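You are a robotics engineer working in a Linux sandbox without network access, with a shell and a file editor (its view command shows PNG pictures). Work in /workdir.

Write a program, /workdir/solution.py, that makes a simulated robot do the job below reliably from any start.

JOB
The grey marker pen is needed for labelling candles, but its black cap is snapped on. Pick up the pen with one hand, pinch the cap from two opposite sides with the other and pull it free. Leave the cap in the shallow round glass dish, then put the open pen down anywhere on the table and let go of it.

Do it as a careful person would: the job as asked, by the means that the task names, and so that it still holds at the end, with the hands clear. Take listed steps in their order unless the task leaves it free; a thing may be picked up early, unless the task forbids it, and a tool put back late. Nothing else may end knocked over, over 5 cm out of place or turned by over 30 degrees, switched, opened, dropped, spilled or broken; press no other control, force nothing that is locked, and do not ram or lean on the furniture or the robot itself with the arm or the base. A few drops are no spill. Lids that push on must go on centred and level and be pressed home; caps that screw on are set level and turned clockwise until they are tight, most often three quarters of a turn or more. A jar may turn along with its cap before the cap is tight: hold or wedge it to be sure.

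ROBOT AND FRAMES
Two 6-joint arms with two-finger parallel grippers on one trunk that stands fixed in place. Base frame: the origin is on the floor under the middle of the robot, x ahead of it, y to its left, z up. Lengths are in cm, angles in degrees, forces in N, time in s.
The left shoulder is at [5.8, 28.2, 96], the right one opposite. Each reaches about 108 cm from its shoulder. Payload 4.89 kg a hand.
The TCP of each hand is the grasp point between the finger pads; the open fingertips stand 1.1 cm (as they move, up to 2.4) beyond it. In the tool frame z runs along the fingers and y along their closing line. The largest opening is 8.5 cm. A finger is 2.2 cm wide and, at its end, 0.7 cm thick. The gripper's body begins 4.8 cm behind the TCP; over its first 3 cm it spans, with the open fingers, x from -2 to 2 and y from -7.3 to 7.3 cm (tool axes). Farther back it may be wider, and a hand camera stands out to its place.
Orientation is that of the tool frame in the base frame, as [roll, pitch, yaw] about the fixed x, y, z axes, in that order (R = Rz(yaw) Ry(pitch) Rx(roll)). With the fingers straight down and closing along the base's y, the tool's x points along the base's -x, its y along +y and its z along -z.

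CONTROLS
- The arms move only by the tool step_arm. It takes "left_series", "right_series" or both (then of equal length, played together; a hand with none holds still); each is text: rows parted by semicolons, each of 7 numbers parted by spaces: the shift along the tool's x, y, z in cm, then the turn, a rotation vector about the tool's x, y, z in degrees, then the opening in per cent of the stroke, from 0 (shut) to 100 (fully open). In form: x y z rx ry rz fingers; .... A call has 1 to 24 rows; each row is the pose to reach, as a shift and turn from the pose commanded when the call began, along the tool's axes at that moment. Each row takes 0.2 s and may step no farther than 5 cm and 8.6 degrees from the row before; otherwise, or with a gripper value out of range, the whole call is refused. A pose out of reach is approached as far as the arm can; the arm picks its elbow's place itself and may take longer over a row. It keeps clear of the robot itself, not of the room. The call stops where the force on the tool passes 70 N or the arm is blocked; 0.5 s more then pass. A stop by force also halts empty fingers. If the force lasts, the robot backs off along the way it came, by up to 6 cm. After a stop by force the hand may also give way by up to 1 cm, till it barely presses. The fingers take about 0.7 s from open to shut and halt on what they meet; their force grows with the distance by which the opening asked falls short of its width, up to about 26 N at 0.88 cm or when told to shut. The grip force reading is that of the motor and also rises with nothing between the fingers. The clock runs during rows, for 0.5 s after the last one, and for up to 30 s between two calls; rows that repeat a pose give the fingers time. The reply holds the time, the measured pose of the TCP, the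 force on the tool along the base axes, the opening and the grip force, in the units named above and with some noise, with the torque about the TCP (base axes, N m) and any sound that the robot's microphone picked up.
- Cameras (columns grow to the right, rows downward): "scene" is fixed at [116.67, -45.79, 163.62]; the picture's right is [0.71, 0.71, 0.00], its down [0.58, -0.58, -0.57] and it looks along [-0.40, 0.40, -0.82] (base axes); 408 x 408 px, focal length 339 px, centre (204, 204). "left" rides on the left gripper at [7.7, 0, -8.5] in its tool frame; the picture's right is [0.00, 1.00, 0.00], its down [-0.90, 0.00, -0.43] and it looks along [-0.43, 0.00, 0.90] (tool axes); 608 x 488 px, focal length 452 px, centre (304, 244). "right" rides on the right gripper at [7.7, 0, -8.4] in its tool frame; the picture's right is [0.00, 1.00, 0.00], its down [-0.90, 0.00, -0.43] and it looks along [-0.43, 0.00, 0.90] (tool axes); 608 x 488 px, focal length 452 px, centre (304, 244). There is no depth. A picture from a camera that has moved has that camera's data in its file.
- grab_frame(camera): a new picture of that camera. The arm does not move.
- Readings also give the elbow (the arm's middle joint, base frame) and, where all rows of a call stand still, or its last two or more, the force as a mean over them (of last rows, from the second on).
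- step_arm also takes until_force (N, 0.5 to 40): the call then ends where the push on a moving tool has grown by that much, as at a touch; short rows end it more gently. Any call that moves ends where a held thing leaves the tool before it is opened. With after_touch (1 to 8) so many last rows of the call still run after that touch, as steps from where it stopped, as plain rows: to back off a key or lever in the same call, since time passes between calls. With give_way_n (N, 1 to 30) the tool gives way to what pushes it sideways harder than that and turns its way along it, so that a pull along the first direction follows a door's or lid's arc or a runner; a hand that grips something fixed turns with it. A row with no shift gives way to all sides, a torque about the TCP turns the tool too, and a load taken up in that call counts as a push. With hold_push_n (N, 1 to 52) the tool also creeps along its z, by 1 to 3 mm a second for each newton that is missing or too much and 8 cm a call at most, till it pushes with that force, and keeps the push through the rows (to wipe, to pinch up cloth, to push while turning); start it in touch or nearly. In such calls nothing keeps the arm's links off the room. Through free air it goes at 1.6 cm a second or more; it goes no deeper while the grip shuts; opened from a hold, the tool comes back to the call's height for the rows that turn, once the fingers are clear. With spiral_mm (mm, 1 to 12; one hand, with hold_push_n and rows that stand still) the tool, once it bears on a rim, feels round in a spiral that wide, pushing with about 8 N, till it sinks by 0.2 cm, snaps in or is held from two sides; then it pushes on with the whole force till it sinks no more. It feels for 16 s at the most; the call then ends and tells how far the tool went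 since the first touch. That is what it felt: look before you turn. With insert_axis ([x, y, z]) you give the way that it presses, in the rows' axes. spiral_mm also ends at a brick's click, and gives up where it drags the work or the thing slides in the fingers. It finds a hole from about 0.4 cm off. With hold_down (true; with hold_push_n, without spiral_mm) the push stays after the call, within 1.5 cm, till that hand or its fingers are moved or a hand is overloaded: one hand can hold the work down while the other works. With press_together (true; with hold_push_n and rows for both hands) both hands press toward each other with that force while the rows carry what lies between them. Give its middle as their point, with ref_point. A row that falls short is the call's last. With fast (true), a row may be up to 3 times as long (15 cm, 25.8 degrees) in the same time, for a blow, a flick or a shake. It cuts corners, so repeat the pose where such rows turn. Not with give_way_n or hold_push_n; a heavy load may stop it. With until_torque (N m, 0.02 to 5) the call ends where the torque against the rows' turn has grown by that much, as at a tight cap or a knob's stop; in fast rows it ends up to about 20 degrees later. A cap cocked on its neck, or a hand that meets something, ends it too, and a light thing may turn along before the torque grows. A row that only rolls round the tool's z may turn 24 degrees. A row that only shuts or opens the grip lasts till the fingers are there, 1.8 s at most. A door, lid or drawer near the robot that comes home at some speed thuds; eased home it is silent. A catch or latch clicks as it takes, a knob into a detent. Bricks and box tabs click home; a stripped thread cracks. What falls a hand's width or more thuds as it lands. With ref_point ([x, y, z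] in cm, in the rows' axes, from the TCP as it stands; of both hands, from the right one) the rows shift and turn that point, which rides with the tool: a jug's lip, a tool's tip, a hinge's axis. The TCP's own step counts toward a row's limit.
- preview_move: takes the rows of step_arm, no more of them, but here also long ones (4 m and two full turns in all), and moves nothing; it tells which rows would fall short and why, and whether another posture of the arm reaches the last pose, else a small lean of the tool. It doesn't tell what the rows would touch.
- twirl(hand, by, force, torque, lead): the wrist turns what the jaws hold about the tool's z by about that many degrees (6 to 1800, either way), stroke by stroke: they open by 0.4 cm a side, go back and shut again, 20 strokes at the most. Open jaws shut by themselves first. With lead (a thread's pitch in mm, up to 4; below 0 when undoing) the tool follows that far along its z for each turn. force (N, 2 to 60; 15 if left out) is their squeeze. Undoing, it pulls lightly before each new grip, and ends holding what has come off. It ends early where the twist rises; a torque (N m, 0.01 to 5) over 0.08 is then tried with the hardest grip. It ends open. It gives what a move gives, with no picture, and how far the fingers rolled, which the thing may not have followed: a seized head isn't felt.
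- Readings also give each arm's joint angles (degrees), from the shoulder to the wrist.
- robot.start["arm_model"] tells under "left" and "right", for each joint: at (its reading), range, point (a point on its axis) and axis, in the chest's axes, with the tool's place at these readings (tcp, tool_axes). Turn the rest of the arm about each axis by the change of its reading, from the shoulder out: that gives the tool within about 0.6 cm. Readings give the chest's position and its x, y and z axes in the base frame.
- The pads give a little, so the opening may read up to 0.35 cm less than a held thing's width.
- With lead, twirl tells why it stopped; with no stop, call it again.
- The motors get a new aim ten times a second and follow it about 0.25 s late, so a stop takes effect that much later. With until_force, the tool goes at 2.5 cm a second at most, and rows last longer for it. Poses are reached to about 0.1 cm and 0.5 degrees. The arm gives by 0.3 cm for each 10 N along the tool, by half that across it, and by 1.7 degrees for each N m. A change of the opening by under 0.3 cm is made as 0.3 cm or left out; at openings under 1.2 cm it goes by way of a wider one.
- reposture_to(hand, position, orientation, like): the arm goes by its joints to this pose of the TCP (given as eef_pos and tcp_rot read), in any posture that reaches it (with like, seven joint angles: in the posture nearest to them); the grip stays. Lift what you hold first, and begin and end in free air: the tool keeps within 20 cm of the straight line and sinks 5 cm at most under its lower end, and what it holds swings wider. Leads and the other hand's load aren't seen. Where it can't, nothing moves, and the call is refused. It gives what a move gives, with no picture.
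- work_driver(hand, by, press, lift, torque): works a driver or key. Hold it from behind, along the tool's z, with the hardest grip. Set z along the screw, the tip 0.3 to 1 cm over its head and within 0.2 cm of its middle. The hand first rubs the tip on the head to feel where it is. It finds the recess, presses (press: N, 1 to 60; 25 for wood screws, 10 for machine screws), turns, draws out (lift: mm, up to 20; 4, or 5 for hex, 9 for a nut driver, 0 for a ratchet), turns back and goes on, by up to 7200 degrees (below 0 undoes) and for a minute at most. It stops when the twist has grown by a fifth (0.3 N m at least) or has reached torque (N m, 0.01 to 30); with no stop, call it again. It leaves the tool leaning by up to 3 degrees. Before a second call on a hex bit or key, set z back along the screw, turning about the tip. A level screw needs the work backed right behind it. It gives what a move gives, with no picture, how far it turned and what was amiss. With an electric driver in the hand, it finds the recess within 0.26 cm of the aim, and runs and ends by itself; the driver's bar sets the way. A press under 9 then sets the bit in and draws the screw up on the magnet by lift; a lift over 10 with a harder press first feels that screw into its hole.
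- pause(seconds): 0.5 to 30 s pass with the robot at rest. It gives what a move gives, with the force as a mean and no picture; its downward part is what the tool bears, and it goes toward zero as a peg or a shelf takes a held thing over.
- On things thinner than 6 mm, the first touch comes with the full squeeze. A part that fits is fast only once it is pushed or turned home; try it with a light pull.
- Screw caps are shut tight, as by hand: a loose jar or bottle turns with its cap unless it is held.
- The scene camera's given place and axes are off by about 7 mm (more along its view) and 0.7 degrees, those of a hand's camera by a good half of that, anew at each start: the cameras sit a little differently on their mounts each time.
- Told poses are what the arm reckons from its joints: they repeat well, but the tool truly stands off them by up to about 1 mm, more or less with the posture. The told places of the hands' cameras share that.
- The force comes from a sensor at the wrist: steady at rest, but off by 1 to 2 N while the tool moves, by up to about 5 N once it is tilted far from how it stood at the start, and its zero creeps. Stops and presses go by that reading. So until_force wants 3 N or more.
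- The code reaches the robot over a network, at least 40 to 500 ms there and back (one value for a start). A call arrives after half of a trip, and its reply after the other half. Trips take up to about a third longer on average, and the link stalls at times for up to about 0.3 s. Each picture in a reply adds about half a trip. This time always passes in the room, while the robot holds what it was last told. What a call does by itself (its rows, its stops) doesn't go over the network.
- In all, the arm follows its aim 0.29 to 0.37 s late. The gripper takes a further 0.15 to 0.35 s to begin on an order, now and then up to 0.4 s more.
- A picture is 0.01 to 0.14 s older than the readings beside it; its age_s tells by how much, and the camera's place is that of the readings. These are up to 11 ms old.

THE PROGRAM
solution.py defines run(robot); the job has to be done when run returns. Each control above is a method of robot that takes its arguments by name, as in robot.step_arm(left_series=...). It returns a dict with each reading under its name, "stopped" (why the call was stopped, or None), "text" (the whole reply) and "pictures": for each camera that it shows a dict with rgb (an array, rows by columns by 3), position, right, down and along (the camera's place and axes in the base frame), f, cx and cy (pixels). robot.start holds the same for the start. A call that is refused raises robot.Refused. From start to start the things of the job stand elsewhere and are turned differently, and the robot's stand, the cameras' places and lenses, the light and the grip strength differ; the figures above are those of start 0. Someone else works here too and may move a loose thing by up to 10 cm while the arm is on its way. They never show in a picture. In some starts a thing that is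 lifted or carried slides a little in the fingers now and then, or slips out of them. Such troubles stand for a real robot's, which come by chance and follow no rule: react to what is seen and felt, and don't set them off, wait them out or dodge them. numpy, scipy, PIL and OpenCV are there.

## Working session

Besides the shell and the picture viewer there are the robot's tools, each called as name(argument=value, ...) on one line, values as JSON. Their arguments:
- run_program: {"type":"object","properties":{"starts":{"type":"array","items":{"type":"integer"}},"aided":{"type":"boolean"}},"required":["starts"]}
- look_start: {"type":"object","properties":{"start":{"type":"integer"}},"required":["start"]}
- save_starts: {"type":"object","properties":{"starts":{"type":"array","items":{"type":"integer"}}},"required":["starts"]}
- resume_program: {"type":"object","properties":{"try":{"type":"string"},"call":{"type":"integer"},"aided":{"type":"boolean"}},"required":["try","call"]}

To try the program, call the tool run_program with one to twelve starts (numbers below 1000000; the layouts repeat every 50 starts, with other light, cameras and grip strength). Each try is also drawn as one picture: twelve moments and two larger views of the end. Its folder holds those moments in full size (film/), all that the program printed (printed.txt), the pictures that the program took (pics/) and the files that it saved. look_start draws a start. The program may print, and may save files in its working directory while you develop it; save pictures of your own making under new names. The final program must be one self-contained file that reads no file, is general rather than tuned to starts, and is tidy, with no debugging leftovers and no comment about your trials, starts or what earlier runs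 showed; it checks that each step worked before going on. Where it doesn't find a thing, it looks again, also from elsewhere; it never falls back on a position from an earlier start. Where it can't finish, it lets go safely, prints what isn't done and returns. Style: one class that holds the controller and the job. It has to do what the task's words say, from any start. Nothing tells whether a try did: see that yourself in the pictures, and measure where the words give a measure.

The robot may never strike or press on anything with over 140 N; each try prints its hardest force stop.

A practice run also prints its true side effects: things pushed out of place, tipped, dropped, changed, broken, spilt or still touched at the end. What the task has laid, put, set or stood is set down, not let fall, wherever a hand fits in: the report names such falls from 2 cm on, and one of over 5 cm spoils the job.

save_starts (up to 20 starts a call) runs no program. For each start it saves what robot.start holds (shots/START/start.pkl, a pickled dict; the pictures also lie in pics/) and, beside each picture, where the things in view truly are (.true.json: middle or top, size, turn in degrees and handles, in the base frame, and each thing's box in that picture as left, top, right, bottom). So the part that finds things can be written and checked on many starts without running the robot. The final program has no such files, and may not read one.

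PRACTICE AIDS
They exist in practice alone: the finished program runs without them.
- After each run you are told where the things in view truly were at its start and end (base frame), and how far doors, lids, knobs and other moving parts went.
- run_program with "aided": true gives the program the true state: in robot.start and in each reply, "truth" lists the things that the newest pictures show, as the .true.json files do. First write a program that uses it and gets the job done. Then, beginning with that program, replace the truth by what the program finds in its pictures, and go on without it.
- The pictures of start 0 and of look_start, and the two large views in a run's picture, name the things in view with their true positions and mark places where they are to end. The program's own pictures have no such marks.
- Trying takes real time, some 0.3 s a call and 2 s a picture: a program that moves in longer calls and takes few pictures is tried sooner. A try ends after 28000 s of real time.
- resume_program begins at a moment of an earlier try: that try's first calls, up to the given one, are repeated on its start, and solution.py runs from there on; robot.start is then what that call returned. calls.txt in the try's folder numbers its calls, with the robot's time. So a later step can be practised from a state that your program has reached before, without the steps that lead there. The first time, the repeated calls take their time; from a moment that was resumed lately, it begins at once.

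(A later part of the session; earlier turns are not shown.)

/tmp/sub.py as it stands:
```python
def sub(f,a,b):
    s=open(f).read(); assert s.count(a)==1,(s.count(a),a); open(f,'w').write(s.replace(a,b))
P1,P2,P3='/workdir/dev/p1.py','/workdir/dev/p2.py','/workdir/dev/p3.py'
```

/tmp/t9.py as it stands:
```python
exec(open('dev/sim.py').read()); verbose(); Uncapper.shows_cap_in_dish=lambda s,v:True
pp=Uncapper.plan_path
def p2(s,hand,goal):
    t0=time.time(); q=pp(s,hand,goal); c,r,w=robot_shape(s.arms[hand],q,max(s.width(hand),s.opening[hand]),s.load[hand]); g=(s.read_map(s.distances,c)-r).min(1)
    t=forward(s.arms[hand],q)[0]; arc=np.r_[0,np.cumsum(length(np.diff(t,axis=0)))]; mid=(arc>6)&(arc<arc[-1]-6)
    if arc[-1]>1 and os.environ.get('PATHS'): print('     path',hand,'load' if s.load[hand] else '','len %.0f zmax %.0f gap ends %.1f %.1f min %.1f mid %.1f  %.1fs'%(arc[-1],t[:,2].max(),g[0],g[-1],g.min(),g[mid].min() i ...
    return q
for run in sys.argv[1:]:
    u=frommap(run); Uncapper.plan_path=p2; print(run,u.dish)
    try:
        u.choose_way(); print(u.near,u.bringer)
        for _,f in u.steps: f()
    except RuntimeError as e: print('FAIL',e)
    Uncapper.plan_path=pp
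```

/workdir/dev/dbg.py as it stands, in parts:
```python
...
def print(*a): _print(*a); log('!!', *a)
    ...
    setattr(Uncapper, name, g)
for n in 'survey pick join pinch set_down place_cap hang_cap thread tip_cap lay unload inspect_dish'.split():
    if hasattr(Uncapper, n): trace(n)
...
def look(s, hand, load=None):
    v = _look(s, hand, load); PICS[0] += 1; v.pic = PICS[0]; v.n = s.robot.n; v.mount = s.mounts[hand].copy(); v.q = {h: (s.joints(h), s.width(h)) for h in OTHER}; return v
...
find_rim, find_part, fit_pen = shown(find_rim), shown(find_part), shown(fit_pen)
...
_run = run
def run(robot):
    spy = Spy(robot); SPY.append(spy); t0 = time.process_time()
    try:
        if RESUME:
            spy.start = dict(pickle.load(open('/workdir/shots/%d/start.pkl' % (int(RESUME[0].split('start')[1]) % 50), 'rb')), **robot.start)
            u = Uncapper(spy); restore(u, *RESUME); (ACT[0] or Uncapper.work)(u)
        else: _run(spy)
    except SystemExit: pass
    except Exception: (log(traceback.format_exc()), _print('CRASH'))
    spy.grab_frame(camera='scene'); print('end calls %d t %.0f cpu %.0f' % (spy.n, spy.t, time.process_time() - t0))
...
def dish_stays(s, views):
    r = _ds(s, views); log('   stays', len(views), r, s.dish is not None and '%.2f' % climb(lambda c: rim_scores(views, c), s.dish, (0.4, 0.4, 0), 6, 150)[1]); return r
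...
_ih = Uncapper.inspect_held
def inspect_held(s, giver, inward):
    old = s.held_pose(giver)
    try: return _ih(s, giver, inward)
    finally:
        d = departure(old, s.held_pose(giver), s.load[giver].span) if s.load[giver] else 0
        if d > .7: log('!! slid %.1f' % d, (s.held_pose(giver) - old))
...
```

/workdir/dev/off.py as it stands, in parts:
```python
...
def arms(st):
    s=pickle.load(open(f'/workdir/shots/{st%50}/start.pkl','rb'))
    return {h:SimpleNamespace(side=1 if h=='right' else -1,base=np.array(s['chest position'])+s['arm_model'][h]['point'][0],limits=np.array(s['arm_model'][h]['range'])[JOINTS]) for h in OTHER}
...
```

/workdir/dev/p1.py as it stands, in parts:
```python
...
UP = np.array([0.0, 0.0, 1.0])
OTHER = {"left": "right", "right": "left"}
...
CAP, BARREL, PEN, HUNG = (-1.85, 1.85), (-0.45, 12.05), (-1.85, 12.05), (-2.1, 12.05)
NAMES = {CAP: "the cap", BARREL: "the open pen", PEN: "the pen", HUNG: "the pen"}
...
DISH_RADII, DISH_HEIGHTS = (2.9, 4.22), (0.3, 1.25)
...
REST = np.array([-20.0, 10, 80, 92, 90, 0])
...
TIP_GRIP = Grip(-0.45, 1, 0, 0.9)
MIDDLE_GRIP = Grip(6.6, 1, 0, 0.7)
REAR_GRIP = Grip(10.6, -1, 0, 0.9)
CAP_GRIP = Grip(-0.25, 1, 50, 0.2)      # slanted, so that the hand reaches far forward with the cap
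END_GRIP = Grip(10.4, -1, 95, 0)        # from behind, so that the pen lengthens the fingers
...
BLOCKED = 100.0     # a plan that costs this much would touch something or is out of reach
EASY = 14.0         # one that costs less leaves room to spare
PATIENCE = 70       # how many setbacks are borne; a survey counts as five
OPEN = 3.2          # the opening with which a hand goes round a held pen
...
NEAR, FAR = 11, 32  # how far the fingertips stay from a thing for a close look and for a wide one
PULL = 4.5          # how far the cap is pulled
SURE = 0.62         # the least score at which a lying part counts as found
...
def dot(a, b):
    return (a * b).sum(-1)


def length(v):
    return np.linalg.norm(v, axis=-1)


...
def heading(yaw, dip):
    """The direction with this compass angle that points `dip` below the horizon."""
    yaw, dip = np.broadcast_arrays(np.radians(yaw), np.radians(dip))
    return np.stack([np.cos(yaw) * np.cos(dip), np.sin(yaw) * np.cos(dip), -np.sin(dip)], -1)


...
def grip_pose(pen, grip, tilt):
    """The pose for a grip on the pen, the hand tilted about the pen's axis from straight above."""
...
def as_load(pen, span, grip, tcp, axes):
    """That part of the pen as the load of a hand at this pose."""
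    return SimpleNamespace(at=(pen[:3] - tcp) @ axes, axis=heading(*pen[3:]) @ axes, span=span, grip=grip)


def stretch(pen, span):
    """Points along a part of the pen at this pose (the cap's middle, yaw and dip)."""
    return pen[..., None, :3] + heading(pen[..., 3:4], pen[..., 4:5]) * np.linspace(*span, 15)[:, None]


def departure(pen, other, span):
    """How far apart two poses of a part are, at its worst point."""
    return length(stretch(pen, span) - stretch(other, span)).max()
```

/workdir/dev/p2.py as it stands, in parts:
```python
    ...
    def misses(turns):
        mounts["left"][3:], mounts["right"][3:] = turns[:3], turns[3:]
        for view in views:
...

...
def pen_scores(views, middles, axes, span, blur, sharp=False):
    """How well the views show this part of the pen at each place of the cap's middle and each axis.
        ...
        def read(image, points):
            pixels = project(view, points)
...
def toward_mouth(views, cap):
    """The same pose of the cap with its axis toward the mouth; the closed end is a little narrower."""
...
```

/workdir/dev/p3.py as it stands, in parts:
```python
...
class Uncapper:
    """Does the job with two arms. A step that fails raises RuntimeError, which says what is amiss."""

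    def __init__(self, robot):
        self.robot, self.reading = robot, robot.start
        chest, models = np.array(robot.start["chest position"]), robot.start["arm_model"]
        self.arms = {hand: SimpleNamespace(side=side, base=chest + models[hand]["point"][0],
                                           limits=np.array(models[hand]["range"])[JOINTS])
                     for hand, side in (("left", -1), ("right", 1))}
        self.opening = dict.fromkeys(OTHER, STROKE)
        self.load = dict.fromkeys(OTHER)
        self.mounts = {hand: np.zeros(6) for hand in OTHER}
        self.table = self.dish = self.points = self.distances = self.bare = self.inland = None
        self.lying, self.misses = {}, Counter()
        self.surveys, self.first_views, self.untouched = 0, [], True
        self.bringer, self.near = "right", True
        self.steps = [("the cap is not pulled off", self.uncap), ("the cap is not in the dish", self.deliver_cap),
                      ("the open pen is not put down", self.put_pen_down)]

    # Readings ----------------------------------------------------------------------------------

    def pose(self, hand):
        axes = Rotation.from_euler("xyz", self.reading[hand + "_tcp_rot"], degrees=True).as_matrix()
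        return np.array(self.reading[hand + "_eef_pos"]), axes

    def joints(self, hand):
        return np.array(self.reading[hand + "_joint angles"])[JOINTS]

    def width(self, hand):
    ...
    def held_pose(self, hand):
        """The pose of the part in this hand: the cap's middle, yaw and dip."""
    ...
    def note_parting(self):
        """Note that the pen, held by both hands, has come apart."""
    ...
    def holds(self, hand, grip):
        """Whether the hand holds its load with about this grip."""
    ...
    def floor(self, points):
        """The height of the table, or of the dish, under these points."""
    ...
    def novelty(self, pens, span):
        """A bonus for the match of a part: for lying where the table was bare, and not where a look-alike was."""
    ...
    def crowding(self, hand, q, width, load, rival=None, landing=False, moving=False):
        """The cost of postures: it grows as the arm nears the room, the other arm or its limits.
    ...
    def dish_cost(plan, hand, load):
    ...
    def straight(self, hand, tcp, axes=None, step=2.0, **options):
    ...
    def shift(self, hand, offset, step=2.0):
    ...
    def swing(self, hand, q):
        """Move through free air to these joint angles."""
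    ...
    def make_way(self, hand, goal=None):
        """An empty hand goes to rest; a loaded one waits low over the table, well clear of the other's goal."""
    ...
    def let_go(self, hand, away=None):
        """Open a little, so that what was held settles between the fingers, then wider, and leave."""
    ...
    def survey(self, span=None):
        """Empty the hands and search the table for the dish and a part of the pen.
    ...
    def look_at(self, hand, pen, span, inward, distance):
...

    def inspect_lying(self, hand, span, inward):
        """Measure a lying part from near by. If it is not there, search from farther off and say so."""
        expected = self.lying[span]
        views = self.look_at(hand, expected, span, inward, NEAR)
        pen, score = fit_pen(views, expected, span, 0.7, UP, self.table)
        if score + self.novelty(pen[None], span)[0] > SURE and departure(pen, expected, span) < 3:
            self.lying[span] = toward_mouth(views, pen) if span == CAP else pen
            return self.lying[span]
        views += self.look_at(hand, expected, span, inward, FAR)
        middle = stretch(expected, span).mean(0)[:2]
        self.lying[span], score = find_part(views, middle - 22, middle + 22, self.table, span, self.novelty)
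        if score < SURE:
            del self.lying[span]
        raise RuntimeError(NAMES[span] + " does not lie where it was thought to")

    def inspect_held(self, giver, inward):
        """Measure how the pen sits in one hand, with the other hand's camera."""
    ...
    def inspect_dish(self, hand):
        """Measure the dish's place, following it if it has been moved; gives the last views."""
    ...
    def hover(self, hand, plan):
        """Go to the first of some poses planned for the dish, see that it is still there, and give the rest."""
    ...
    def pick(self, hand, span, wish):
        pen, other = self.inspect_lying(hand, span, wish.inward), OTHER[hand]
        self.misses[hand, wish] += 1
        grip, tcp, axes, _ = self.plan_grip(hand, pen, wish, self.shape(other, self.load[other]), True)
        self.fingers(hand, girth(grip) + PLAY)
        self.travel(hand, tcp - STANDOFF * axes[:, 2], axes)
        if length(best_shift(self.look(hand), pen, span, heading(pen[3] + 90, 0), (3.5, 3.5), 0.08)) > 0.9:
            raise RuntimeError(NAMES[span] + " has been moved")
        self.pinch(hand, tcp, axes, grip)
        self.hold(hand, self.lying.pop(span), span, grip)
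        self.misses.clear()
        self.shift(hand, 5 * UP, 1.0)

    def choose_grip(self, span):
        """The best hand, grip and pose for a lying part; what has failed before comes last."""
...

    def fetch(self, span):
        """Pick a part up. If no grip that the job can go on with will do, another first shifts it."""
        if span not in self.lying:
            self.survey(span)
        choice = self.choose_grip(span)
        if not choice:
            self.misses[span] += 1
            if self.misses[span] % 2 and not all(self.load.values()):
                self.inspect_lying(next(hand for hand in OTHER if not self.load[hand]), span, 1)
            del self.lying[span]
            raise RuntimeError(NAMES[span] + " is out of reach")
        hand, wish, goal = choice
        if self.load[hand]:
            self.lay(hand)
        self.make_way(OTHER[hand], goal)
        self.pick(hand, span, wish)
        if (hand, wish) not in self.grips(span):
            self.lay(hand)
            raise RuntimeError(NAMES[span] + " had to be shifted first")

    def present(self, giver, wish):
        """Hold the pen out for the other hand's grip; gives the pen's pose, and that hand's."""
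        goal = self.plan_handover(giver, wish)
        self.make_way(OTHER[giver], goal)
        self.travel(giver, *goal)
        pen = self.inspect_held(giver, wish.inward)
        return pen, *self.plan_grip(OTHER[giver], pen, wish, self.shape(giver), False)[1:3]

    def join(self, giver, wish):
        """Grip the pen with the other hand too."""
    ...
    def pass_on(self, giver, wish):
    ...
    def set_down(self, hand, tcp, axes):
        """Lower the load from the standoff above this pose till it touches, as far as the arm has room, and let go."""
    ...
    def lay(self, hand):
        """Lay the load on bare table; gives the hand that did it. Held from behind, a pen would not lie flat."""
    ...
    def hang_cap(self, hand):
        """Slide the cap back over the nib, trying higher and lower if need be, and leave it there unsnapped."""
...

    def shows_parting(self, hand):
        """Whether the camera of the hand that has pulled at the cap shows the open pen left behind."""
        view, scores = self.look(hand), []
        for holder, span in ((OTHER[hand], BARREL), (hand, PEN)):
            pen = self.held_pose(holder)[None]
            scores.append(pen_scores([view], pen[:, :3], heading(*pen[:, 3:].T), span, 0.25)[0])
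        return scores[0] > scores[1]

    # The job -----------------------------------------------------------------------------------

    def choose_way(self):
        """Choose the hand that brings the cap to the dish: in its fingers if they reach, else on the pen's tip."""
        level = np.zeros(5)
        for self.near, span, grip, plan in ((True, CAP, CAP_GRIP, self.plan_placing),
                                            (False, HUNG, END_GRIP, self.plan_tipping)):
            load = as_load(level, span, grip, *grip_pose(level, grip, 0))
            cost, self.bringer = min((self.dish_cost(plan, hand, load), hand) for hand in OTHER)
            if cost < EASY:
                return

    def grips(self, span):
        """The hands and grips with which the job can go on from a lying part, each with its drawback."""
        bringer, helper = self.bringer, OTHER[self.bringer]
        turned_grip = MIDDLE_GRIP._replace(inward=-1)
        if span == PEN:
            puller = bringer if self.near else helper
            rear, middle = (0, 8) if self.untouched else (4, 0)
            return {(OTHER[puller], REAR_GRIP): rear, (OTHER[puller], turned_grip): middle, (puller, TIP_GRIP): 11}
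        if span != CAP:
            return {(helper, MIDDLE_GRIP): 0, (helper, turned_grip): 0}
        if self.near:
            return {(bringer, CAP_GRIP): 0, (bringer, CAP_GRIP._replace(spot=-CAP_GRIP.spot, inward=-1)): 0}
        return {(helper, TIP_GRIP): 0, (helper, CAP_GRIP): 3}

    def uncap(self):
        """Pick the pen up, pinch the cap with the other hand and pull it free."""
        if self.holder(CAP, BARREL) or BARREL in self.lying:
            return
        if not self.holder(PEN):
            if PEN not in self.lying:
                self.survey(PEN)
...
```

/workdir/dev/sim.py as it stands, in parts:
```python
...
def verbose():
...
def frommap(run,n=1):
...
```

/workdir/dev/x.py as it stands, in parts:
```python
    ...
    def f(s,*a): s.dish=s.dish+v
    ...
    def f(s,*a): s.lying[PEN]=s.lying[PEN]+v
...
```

```bash
cd /workdir; grep -h "^  w " runs/0[34]*/log.txt | awk '{for(i=2;i<=3;i++) if ($i<1.8) print $i}' | sort -n | awk '{a[NR]=$1} END{for(i=1;i<=12;i++) printf "%s ",a[i]; print "...",a[int(NR/2)],"...",a[NR-3],a[NR-2],a[NR-1],a[NR],NR}'; cat > /tmp/e9.py <<'E'
exec(open('/tmp/sub.py').read())
def between(path,a,b,new):
    s=open(path).read(); i=s.index(a); j=s.index(b,i); open(path,'w').write(s[:i]+new+s[j:])
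sub(P1,'PATIENCE = 70       # how many setbacks are borne; a survey counts as five','PATIENCE = 120      # how many actions are tried; a survey counts as eight more')
sub(P3,'''    """Does the job with two arms. A step that fails raises RuntimeError, which says what is amiss."""
''','''    """Does the job with two arms. An action that fails raises RuntimeError, which says what is amiss.

    The bringer is the hand that takes the cap to the dish: in its fingers if the dish is near enough,
    else hanging on the tip of the pen. The other hand is the helper.
    """
''')
between(P3,'        self.bringer, self.near = "right", True','    # Readings ---','''        self.bringer, self.helper, self.near = "right", "left", True
        self.steps = [("the cap is not pulled off", self.uncap), ("the cap is not in the dish", self.deliver_cap),
                      ("the open pen is not put down", self.put_pen_down)]

''')
between(P3,'    def inspect_lying(','    def inspect_held(','''    def inspect_lying(self, hand, span, inward):
        """Measure a lying part from near by; gives whether it is there. If not, search from farther off."""
        expected = self.lying[span]
        views = self.look_at(hand, expected, span, inward, NEAR)
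        pen, score = fit_pen(views, expected, span, 0.7, UP, self.table)
        if score + self.novelty(pen[None], span)[0] > SURE and departure(pen, expected, span) < 3:
            self.lying[span] = toward_mouth(views, pen) if span == CAP else pen
            return True
        views += self.look_at(hand, expected, span, inward, FAR)
        middle = stretch(expected, span).mean(0)[:2]
        self.lying[span], score = find_part(views, middle - 22, middle + 22, self.table, span, self.novelty)
        if score < SURE:
            del self.lying[span]
        return False

''')
sub(P3,'''        pen, other = self.inspect_lying(hand, span, wish.inward), OTHER[hand]
''','''        pen, other = self.lying[span], OTHER[hand]
''')
between(P3,'    def fetch(self, span):','    def present(','''    def fetch(self, span):
        """Pick a part up, or else find it, or else shift it to where a grip that suits the job can get it."""
        choice = span in self.lying and self.choose_grip(span)
        if choice:
            hand, wish, goal = choice
            if self.load[hand]:
                self.lay(hand)
            self.make_way(OTHER[hand], goal)
            if self.inspect_lying(hand, span, wish.inward):
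                self.pick(hand, span, wish)
                if (hand, wish) not in self.grips(span):
                    self.lay(hand)
        elif span in self.lying:
            self.misses[span] += 1
            hand = self.helper if self.load[self.bringer] else self.bringer
            if self.misses[span] > 1 or self.inspect_lying(hand, span, 1):
                del self.lying[span]
                raise RuntimeError(NAMES[span] + " is out of reach")
        else:
            self.survey(span)

''')
between(P3,'    def shows_parting(','def run(robot)','''    def shows_parting(self, hand):
        """Whether the camera of the hand that has pulled at the cap shows the open pen left behind."""
        view, scores = self.look(hand), []
        for holder, span in ((OTHER[hand], BARREL), (hand, PEN)):
            pen = self.held_pose(holder)[None]
            scores.append(pen_scores([view], pen[:, :3], heading(*pen[:, 3:].T), span, 0.25)[0])
        return scores[0] > scores[1]

    def pull_cap(self):
        """With both hands on the pen, pull the cap straight off."""
        puller = self.bringer if self.near else self.helper
        self.shift(puller, -PULL * heading(*self.held_pose(puller)[3:]), 0.4)
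        if self.holder(PEN) and not self.shows_parting(puller):
            self.let_go(OTHER[puller])
            raise RuntimeError("the cap has not come off")
        self.note_parting()

    def place_cap(self, hand):
        """Set the cap down in the dish; gives whether it is then seen there."""
        self.set_down(hand, *self.hover(hand, self.plan_placing)[0])
        return self.cap_arrived(hand, self.inspect_dish(hand))

    def tip_cap(self, hand):
        """Carry the cap to the dish on the nib and let it slide off; gives whether it is then seen there."""
        for tcp, axes in self.hover(hand, self.plan_tipping):
            self.straight(hand, tcp, axes, 0.8)
        self.load[hand].span = BARREL
        back, views = heading(*self.held_pose(hand)[3:]), []
        for way in (4 * back, 3 * back + 2 * UP):
            self.shift(hand, way)
            views.append(self.look(hand))
        return self.cap_arrived(hand, views)

    def in_dish(self, cap):
        return length(cap[:2] - self.dish[:2]) < DISH_RADII[1] - 0.7 and cap[2] < self.table + 3

    def shows_cap_in_dish(self, views):
        cap, score = find_part(views, self.dish[:2] - 6, self.dish[:2] + 6, self.floor(self.dish), CAP, self.novelty)
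        return score > SURE and self.in_dish(cap) and self.dish_stays(views)

    def cap_arrived(self, hand, views):
        """Whether these views, or else new ones, show the cap in the dish."""
        self.lying.pop(CAP, None)
        return self.shows_cap_in_dish(views) or self.shows_cap_in_dish(self.inspect_dish(hand))

    # The job -----------------------------------------------------------------------------------

    def choose_way(self):
        """Choose the bringer, and whether its fingers reach the dish."""
        level = np.zeros(5)
        for self.near, span, grip, plan in ((True, CAP, CAP_GRIP, self.plan_placing),
                                            (False, HUNG, END_GRIP, self.plan_tipping)):
            load = as_load(level, span, grip, *grip_pose(level, grip, 0))
            cost, self.bringer = min((self.dish_cost(plan, hand, load), hand) for hand in OTHER)
            self.helper = OTHER[self.bringer]
            if cost < EASY:
                return

    def grips(self, span):
        """The hands and grips with which the job can go on from a lying part, each with its drawback."""
        middle = MIDDLE_GRIP._replace(inward=-1)
        if span == PEN:
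            holder, puller = (self.helper, self.bringer) if self.near else (self.bringer, self.helper)
            return {(holder, REAR_GRIP): 3, (holder, middle): 9 * self.untouched, (puller, TIP_GRIP): 12}
        if span != CAP:
            return {(self.helper, MIDDLE_GRIP): 0, (self.helper, middle): 0}
        if self.near:
            return {(self.bringer, CAP_GRIP): 0, (self.bringer, CAP_GRIP._replace(spot=0.25, inward=-1)): 0}
        return {(self.helper, TIP_GRIP): 0, (self.helper, CAP_GRIP): 3}

    def uncap(self):
        """Take the next action toward pulling the cap off; gives whether it is off."""
        if self.holder(CAP, BARREL) or BARREL in self.lying:
            return True
        if not self.holder(PEN):
            self.fetch(PEN)
        elif self.load[self.bringer]:
            self.pass_on(self.bringer, REAR_GRIP if self.near else TIP_GRIP)
        else:
            self.join(self.helper, CAP_GRIP if self.near else END_GRIP)
            self.pull_cap()
        return False

    def deliver_cap(self):
        """Take the next action toward leaving the cap in the dish; gives whether it is there."""
        hung = self.holder(HUNG) or HUNG in self.lying
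        if not (hung or self.holder(CAP) or CAP in self.lying):
            self.survey(CAP)
            return self.in_dish(self.lying[CAP])
        if self.near and not hung:
            if self.holder(CAP):
                return self.place_cap(self.holder(CAP))
            self.fetch(CAP)
        elif self.holds(self.bringer, END_GRIP):
            if hung:
                return self.tip_cap(self.bringer)
            if self.holder(CAP):
                self.hang_cap(self.helper)
            else:
                self.fetch(CAP)
        elif self.holds(self.helper, MIDDLE_GRIP) and not self.load[self.bringer]:
            self.pass_on(self.helper, END_GRIP)
        else:
            self.unload()
            self.fetch(HUNG if hung else BARREL)
        return False

    def put_pen_down(self):
        """Take the next action toward laying the open pen down; gives whether it is seen to lie on the table."""
        if not self.holder(BARREL):
            self.fetch(BARREL)
            return False
        hand = self.lay(self.holder(BARREL))
        inward = np.sign(dot(heading(*self.lying[BARREL][3:]), self.pose(hand)[1][:, 0]))
        lies = self.inspect_lying(hand, BARREL, int(inward)) and self.lying[BARREL][2] < self.table + 1.5
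        self.swing(hand, REST)
        return lies

    def regroup(self):
        """After a setback, leave the pen to one hand and get both hands into free air."""
        if all(load and load.span != CAP for load in self.load.values()):
            self.let_go(self.bringer)
        for hand, load in self.load.items():
            if self.crowding(hand, self.joints(hand), self.width(hand), load) >= BLOCKED:
                self.shift(hand, 2 * UP - 4 * self.pose(hand)[1][:, 2], 1.0)

    def unload(self):
        """Lay down what is held, the cap first, and withdraw both arms."""
        while any(self.load.values()):
            self.lay(self.holder(CAP) or self.holder(PEN, HUNG, BARREL))
        for hand in OTHER:
            self.swing(hand, REST)

    def start_afresh(self):
        self.unload()
        if self.distances is not None:
            self.choose_way()

    def attempt(self, action):
        """Run an action and give its result; a setback is noted and printed."""
        try:
            self.regroup()
            return action()
        except (RuntimeError, self.robot.Refused) as setback:
            print("Setback: %s." % setback)
            self.setbacks.append(str(setback))
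            return False

    def work(self):
        """Take the steps in turn, going on from how things are; after three like setbacks, with empty hands."""
        actions = 0
        while self.steps and actions + 8 * self.surveys < PATIENCE:
            actions += 1
            if self.attempt(self.steps[0][1]):
                self.steps.pop(0)
            elif self.setbacks[-3:] == self.setbacks[-1:] * 3 != []:
                self.setbacks.clear()
                self.attempt(self.start_afresh)
        if self.steps:
            for _ in range(5):
                self.attempt(self.unload)
            print("Not done: " + "; ".join(lack for lack, _ in self.steps) + ".")


''')
sub(P3,'self.lying, self.misses = {}, Counter()','self.lying, self.misses, self.setbacks = {}, Counter(), []')
sub('/tmp/t9.py','for _,f in u.steps: f()','u.work()')
E
python3 /tmp/e9.py; sed -i 's/ lay unload inspect_dish/ lay unload inspect_dish inspect_lying/' dev/dbg.py; cat > /tmp/t37.py <<'E'
exec(open('dev/sim.py').read()); verbose(); Uncapper.shows_cap_in_dish=lambda s,v:True; toward_mouth=lambda v,p:p
import cProfile,pstats
u=frommap(sys.argv[1]); u.choose_way(); pr=cProfile.Profile(); pr.enable(); u.work(); pr.disable()
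st=pstats.Stats(pr); st.sort_stats('cumtime').print_stats(22)
E
python3 /tmp/t37.py 044_start6 2>&1 | cut -c1-130 | tail -30
```

```text
0.0 0.0 0.0 0.0 0.0 0.0 0.76 0.94 0.94 0.95 0.95 0.95 ... 1.04 ... 1.33 1.33 1.33 1.36 324
         2724176 function calls (2723578 primitive calls) in 60.724 seconds

   Ordered by: cumulative time
   List reduced from 329 to 22 due to restriction <22>

   ncalls  tottime  percall  cumtime  percall filename:lineno(function)
        1    0.000    0.000   60.747   60.747 <string>:890(work)
        7    0.000    0.000   60.747    8.678 <string>:880(attempt)
       30    0.001    0.000   60.584    2.019 <string>:26(cheapest)
       48    0.137    0.003   60.512    1.261 <string>:112(climb)
     1460   21.751    0.015   56.341    0.039 <string>:148(crowding)
       28    0.000    0.000   46.877    1.674 <string>:441(swing)
       23    0.000    0.000   46.835    2.036 <string>:360(plan_path)
      345    0.148    0.000   46.657    0.135 <string>:370(cost)
       19    0.000    0.000   39.671    2.088 <string>:447(travel)
        3    0.000    0.000   35.564   11.855 <string>:669(join)
        4    0.000    0.000   34.429    8.607 <string>:812(uncap)
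        2    0.000    0.000   33.511   16.756 <string>:677(pass_on)
        3    0.000    0.000   24.818    8.273 <string>:661(present)
    46369   21.745    0.000   21.745    0.000 {method 'reduce' of 'numpy.ufunc' objects}
        1    0.000    0.000   21.623   21.623 <string>:849(put_pen_down)
        1    0.000    0.000   18.660   18.660 <string>:692(lay)
        5    0.000    0.000   16.655    3.331 <string>:531(look_at)
     4990    0.013    0.000   16.171    0.003 {method 'min' of 'numpy.ndarray' objects}
     1082    0.052    0.000   11.301    0.010 <string>:172(pose_cost)
        3    0.000    0.000    8.723    2.908 <string>:555(inspect_held)
     2531    1.006    0.000    8.095    0.003 <string>:108(read_map)
```

```bash
cd /workdir; cat > /tmp/t38.py <<'E'
import numpy as np,time
from scipy.spatial import cKDTree
def dot(a,b): return (a*b).sum(-1)
c=np.random.rand(240,26,62,3)*50+50; o=np.random.rand(55,3)*50+50; r=np.random.rand(55)*4; un=np.random.rand(240,26,62)
def a():
    near, others = np.float32(c), np.float32(np.swapaxes(o, -1, -2))
    squares = np.float32(dot(near, near) - un)[..., None] + (others ** 2).sum(-2, keepdims=True)
    return (np.sqrt(np.maximum(squares - 2 * near @ others, 0)) - np.float32(r)).min(-1)
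def b():
    x,y,z=np.float32(np.moveaxis(c,-1,0)).copy(); u=np.float32(un); g=np.inf
    for (p,q,s),rad in zip(np.float32(o),np.float32(r)):
        g=np.minimum(g,np.sqrt(np.maximum((x-p)**2+(y-q)**2+(z-s)**2-u,0))-rad)
    return g
def d():
    near=np.ascontiguousarray(np.moveaxis(c,-1,0),np.float32); u=np.float32(un); g=np.inf
    for p,rad in zip(np.float32(o),np.float32(r)):
        g=np.minimum(g,np.sqrt(np.maximum(sum((near[k]-p[k])**2 for k in range(3))-u,0))-rad)
    return g
for f in (a,b,d):
    t=time.process_time(); [f() for _ in range(5)]; print(f.__name__,(time.process_time()-t)/5, np.abs(f()-a()).max())
t=time.process_time(); [np.linalg.norm(c,axis=-1) for _ in range(5)]; print('norm',(time.process_time()-t)/5)
t=time.process_time(); [np.sqrt(np.einsum('...k,...k',c,c)) for _ in range(5)]; print('einsum',(time.process_time()-t)/5)
E
python3 /tmp/t38.py
```

```text
a 0.1731734768 0.0
b 0.03562340960000001 0.054752827
d 0.0350312594 0.054752827
norm 0.006016896400000071
einsum 0.0024639128000000453
```

```bash
cd /workdir; ls dev runs | head -120; wc -l dev/p1.py dev/p2.py dev/p3.py; cat dev/p1.py
```

```text
dev:
010_start0.pkl
010_start18.pkl
010_start4.pkl
010_start7.pkl
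base.py
c_011_start1.pkl
c_011_start10.pkl
c_011_start12.pkl
c_011_start14.pkl
c_011_start15.pkl
c_011_start3.pkl
c_011_start5.pkl
c_011_start8.pkl
c_012_start1.pkl
c_012_start10.pkl
c_012_start17.pkl
c_012_start8.pkl
c_013_start0.pkl
c_013_start13.pkl
cal.pkl
dbg.py
e1.py
e2.py
e3.py
e4.py
e5.py
evfit.py
fits.py
lg.sh
lg2.sh
mk.sh
mont.py
off.py
p1.py
p2.py
p2_034.py
p2_041.py
p2_044.py
p3.py
p3_019.py
p3_034.py
p3_041.py
p3_044.py
sim.py
sum.sh
vis.py
x.py

runs:
002_start0
005_start13
006_start13
007_start13
008_start13
009_start6
010_start0
010_start11
010_start16
010_start18
010_start2
010_start4
010_start7
010_start9
011_start1
011_start10
011_start12
011_start14
011_start15
011_start3
011_start5
011_start8
012_start1
012_start10
012_start17
012_start8
013_start0
013_start13
014_start8
015_start8
016_start8
017_start8
018_start0
018_start13
018_start17
018_start8
019_start0
019_start1
019_start13
019_start15
020_start0
020_start1
020_start6
020_start9
021_start0
022_start0
023_start0
024_start0
026_start0
026_start1
026_start6
027_start6
028_start6
029_start6
030_start1
031_start1
032_start6
033_start2
033_start21
033_start4
033_start6
033_start7
033_start9
034_start122
034_start135
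034_start247
034_start3
034_start319
034_start4
034_start6
  240 dev/p1.py
  390 dev/p2.py
  907 dev/p3.py
 1537 total
"""Uncap the marker pen, leave its cap in the glass dish and lay the open pen on the table.

Lengths are in cm, angles in degrees, places in the base frame.
"""
import contextlib
import itertools
from collections import Counter, namedtuple
from types import SimpleNamespace

import cv2
import numpy as np
from scipy import ndimage
from scipy.optimize import least_squares
from scipy.spatial import cKDTree
from scipy.spatial.transform import Rotation

UP = np.array([0.0, 0.0, 1.0])
OTHER = {"left": "right", "right": "left"}
CHANCE = np.random.default_rng(0)

# The pen and its parts, as stretches of its axis. That runs from the middle of the seated cap to the
# rear end. HUNG is the open pen with its cap hanging loosely on the nib.
CAP, BARREL, PEN, HUNG = (-1.85, 1.85), (-0.45, 12.05), (-1.85, 12.05), (-2.1, 12.05)
NAMES = {CAP: "the cap", BARREL: "the open pen", PEN: "the pen", HUNG: "the pen"}
PEN_RADIUS = 0.55
NECK = 0.9          # where the nib comes out of the neck
# The dish: the radii of its flat bottom and its rim, and their heights over the table.
DISH_RADII, DISH_HEIGHTS = (2.9, 4.22), (0.3, 1.25)
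HEIGHTS = np.arange(0.5, 14, 0.6)   # how high over the table a part of the pen may lie
WICK = 16.5         # any tall vessel is taken to hold a wick this high, for the cameras may miss one

# The arm's links, the joints that move, and the hand camera's place and axes in the tool frame.
UPPER_ARM, FOREARM, WRIST_OFFSET, WRIST, TOOL = 42.5, 39.2, 13.4, 10.0, 24.2
JOINTS = [0, 1, 3, 4, 5, 6]
STROKE = 8.5
CAMERA_AT = np.array([7.68, 0.0, -8.46])
CAMERA_AXES = Rotation.from_euler("zy", [90, -25.49], degrees=True).as_matrix()

# Postures with the hand high over the table: at rest, and two arcs along which the base joint
# sweeps the camera by the given step while the arm alternates between two postures.
REST = np.array([-20.0, 10, 80, 92, 90, 0])
ARCS = ((5.0, (25, 51, 77, 90, 0), (32, 39, 72, 90, 0)), (-3.7, (28, 60, 119, 90, 168), (35, 50, 116, 90, 168)))

# The mapped part of the room, and the size of the map's cells.
MAP_LOW, MAP_HIGH, CELL = np.array([55.0, -75, 70]), np.array([140.0, 65, 112]), 0.5

# A grip: its spot on the pen's axis, the way along the axis that the fingers slant toward and the camera
# is on, that slant from the upright, how far the fingertips pass the axis, and whether they close along it.
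Grip = namedtuple("Grip", "spot inward lean depth endwise", defaults=[False])
TIP_GRIP = Grip(-0.45, 1, 0, 0.9)
MIDDLE_GRIP = Grip(6.6, 1, 0, 0.7)
REAR_GRIP = Grip(10.6, -1, 0, 0.9)
CAP_GRIP = Grip(-0.25, 1, 50, 0.2)      # slanted, so that the hand reaches far forward with the cap
END_GRIP = Grip(10.4, -1, 95, 0)        # from behind, so that the pen lengthens the fingers
# Grips that serve only to move a part away from an awkward place.
CAP_SHIFTS = [Grip(0, inward, 20, 0.7, endwise) for inward in (1, -1) for endwise in (False, True)]
PEN_SHIFTS = [Grip(spot, inward, 20, 0.6) for inward in (1, -1) for spot in (3, 6.6, 10.6)]

BLOCKED = 100.0     # a plan that costs this much would touch something or is out of reach
EASY = 14.0         # one that costs less leaves room to spare
PATIENCE = 120      # how many actions are tried; a survey counts as eight more
OPEN = 3.2          # the opening with which a hand goes round a held pen
PLAY = 1.3          # how much wider than a lying part it opens
STANDOFF = 6.0      # how far from its goal a hand starts to close in
NEAR, FAR = 11, 32  # how far the fingertips stay from a thing for a close look and for a wide one
PULL = 4.5          # how far the cap is pulled
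SURE = 0.62         # the least score at which a lying part counts as found
SAFE_SLOPE = 21.0   # the pen may point down this steeply and keep a loose cap


# ---------------------------------------------------------------------------------------------
# Geometry

def dot(a, b):
    return (a * b).sum(-1)


def length(v):
    return np.linalg.norm(v, axis=-1)


def unit(v):
    return v / length(v)[..., None]


def apply(axes, v):
    return (axes @ v[..., None])[..., 0]


def heading(yaw, dip):
    """The direction with this compass angle that points `dip` below the horizon."""
    yaw, dip = np.broadcast_arrays(np.radians(yaw), np.radians(dip))
    return np.stack([np.cos(yaw) * np.cos(dip), np.sin(yaw) * np.cos(dip), -np.sin(dip)], -1)


def yaw_dip(direction):
    x, y, z = np.moveaxis(direction, -1, 0)
    return np.degrees(np.arctan2(y, x)), np.degrees(np.arctan2(-z, np.hypot(x, y)))


def turned(order, *angles):
    """Rotation matrices from turns about the named axes, each taken in the frame left by the last."""
    angles = np.stack(np.broadcast_arrays(*angles), -1)
    flat = Rotation.from_euler(order, angles.reshape(-1, len(order)), degrees=True).as_matrix()
    return flat.reshape(angles.shape[:-1] + (3, 3))


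def lattice(low, high, step):
    return np.stack(np.meshgrid(*[np.arange(a, b, step) for a, b in zip(low, high)], indexing="ij"), -1)


def climb(score, start, spread, rounds=12, count=300):
    """Maximise a vectorised score by the cross-entropy method; gives the best point and its score."""
    best = mean = np.array(start, float)
    scatter = np.diag(np.square(spread))
    for _ in range(rounds):
        trials = CHANCE.multivariate_normal(mean, scatter, count)
        trials[0] = best
        scores = score(trials)
        elite = trials[np.argsort(-scores)[:count // 10]]
        offsets = elite - mean
        best, mean = elite[0], elite.mean(0)
        scatter = 0.85 * offsets.T @ offsets / len(elite) + 0.15 * scatter
    return best, scores.max()


# ---------------------------------------------------------------------------------------------
# Kinematics and the robot's shape

def forward(arm, q):
    """The TCP, the tool's axes, and the elbow and the three wrist joints at joint angles q."""
    bearing = heading(arm.side * q[..., 0], 0)
    across = np.cross(UP, bearing)
    q = np.radians(q)[..., None]

    def link(angle):
        return bearing * np.sin(angle) + UP * np.cos(angle)

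    bend = q[..., 1, :] + q[..., 2, :]
    neck = link(bend - q[..., 3, :] + np.pi / 2)
    elbow = arm.base + UPPER_ARM * link(q[..., 1, :])
    wrist1 = elbow + FOREARM * link(bend)
    wrist2 = wrist1 + arm.side * WRIST_OFFSET * across
    wrist3 = wrist2 + WRIST * neck
    z = np.sin(q[..., 4, :]) * np.cross(across, neck) + arm.side * np.cos(q[..., 4, :]) * across
    x = -np.cos(q[..., 5, :]) * neck - arm.side * np.sin(q[..., 5, :]) * np.cross(z, neck)
    return wrist3 + TOOL * z, np.stack([x, np.cross(z, x), z], -1), (elbow, wrist1, wrist2, wrist3)


def inverse(arm, tcp, axes):
    """The joint angles (elbow up) for a pose, and how much farther the arm could stretch."""
    x, z = axes[..., 0], axes[..., 2]
    wrist3 = tcp - TOOL * z - arm.base
    swing = np.arcsin(np.clip(arm.side * WRIST_OFFSET / length(wrist3[..., :2]), -1, 1))
    yaw = np.arctan2(wrist3[..., 1], wrist3[..., 0]) - swing
    bearing = heading(np.degrees(yaw), 0)
    across = np.cross(UP, bearing)
    neck = unit(np.cross(z, across))
    out, up = dot(wrist3 - WRIST * neck, bearing), (wrist3 - WRIST * neck)[..., 2]
    span = np.hypot(out, up)
    elbow = np.arccos(np.clip((span ** 2 - UPPER_ARM ** 2 - FOREARM ** 2) / (2 * UPPER_ARM * FOREARM), -1, 1))
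    shoulder = np.arctan2(out, up) - np.arctan2(FOREARM * np.sin(elbow), UPPER_ARM + FOREARM * np.cos(elbow))
    pitch = shoulder + elbow + np.pi / 2 - np.arctan2(dot(neck, bearing), neck[..., 2])
    sway = np.arccos(np.clip(arm.side * dot(z, across), -1, 1))
    roll = np.arctan2(-arm.side * dot(x, np.cross(z, neck)), -dot(x, neck))
    q = np.degrees(np.stack([arm.side * yaw, shoulder, elbow, pitch, sway, roll], -1))
    return q, UPPER_ARM + FOREARM - span


def fingertip(width):
    """How far the fingertips stand beyond the TCP at this opening."""
    return np.sqrt(5.7 ** 2 - (width / 2 - 0.55) ** 2) - 3.26


def tool_shape(width, load):
    """Balls that cover a hand and its load: x, y, z in the tool frame, radius, and the room wished."""
    y, z = width / 2, fingertip(width)
    finger = [(x, y + 0.35, z - back, 0.4, 0.5) for x in (-0.7, 0.7) for back in (0.4, 1.4, 2.4)]
    finger += [(0, y + 0.95, z - 3.0, 1.1, 0.7), (0, y + 1.6, z - 4.8, 1.6, 1.0),
               (0, y / 2 + 1.0, z / 2 - 6.1, 2.1, 1.0), (0, 0.7 * y + 3.7, 1.3 * z - 7.8, 1.5, 1.0),
               (0, 0.15 * y + 5.5, 1.8 * z - 10.6, 1.5, 1.2)]
    body = [(0, 0, -back, 4.2, 1.5) for back in (10, 13.5, 17, 20.5, 23.5, 26.2)]
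    body += [(-3.2, 0, -9.7, 2.9, 1.5), (4.8, 0, -11, 2.4, 1.5), (8.3, 1, -9.7, 2.5, 1.5), (8.3, -1, -9.7, 2.5, 1.5)]
    if load:
        first, last = load.span[0] + 0.4, load.span[1] - 0.4
        steps = np.linspace(first, last, 2 + int((last - first) / 1.3))
        body += [(*(load.at + t * load.axis), PEN_RADIUS, 0.8) for t in steps]
    return np.concatenate([finger, np.multiply(finger, [1, -1, 1, 1, 1]), body])


def robot_shape(arm, q, width, load):
    """Balls that cover an arm, its hand and its load: centres, radii and the room wished."""
    tcp, axes, (elbow, wrist1, wrist2, wrist3) = forward(arm, q)
    balls = tool_shape(width, load)
    fore, across = unit(wrist1 - elbow), unit(wrist2 - wrist1)
    links = [(wrist1 - back * fore, 4.1) for back in (13, 17, 21, 25, 29)]
    links += [(wrist1 - back * fore - 0.5 * across, 6.1) for back in (-2.3, 2.1, 6.5)]
    links += [(wrist1 + out * across, 4.2) for out in (6, 9.5)]
    links += [(wrist2 + t * (wrist3 - wrist2), 4.2) for t in (-0.1, 0.3, 0.65)]
    links += [(elbow + t * (arm.base - elbow) + out * across, radius)
              for t, out, radius in ((0, 1, 7), (0, 14.5, 9.5), (0.25, 14, 7.5), (0.5, 14, 7.5))]
    centres, radii = zip(*links)
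    centres = np.concatenate([tcp[..., None, :] + balls[:, :3] @ np.swapaxes(axes, -1, -2), np.stack(centres, -2)], -2)
    return centres, np.r_[balls[:, 3], radii], np.r_[balls[:, 4], [1.5] * len(links)]


def girth(grip):
    """The width of what lies between the fingers."""
    return CAP[1] - CAP[0] if grip.endwise else 2 * PEN_RADIUS


def grip_pose(pen, grip, tilt):
    """The pose for a grip on the pen, the hand tilted about the pen's axis from straight above."""
    axis = heading(pen[..., 3], pen[..., 4])
    yaw, dip = yaw_dip(axis * grip.inward)
    axes = turned("ZY", yaw + 90 * grip.endwise, dip) @ turned("XY", 180 + tilt, grip.lean)
    back = np.asarray(fingertip(girth(grip)) - grip.depth)
    return pen[..., :3] + axis * np.asarray(grip.spot)[..., None] - back[..., None] * axes[..., 2], axes


def carry_pose(load, pen, roll):
    """The pose of the hand that brings its load to this pose; at roll 0 the hand is above it."""
    side = unit(np.cross([0, 0, 1] if load.grip.endwise else [-1, 0, 1], load.axis))
    axes = turned("ZYX", pen[..., 3], pen[..., 4], 180 + roll) @ np.array([load.axis, side, np.cross(load.axis, side)])
    return pen[..., :3] - apply(axes, load.at), axes


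def as_load(pen, span, grip, tcp, axes):
    """That part of the pen as the load of a hand at this pose."""
    return SimpleNamespace(at=(pen[:3] - tcp) @ axes, axis=heading(*pen[3:]) @ axes, span=span, grip=grip)


def stretch(pen, span):
    """Points along a part of the pen at this pose (the cap's middle, yaw and dip)."""
    return pen[..., None, :3] + heading(pen[..., 3:4], pen[..., 4:5]) * np.linspace(*span, 15)[:, None]


def departure(pen, other, span):
    """How far apart two poses of a part are, at its worst point."""
    return length(stretch(pen, span) - stretch(other, span)).max()
```

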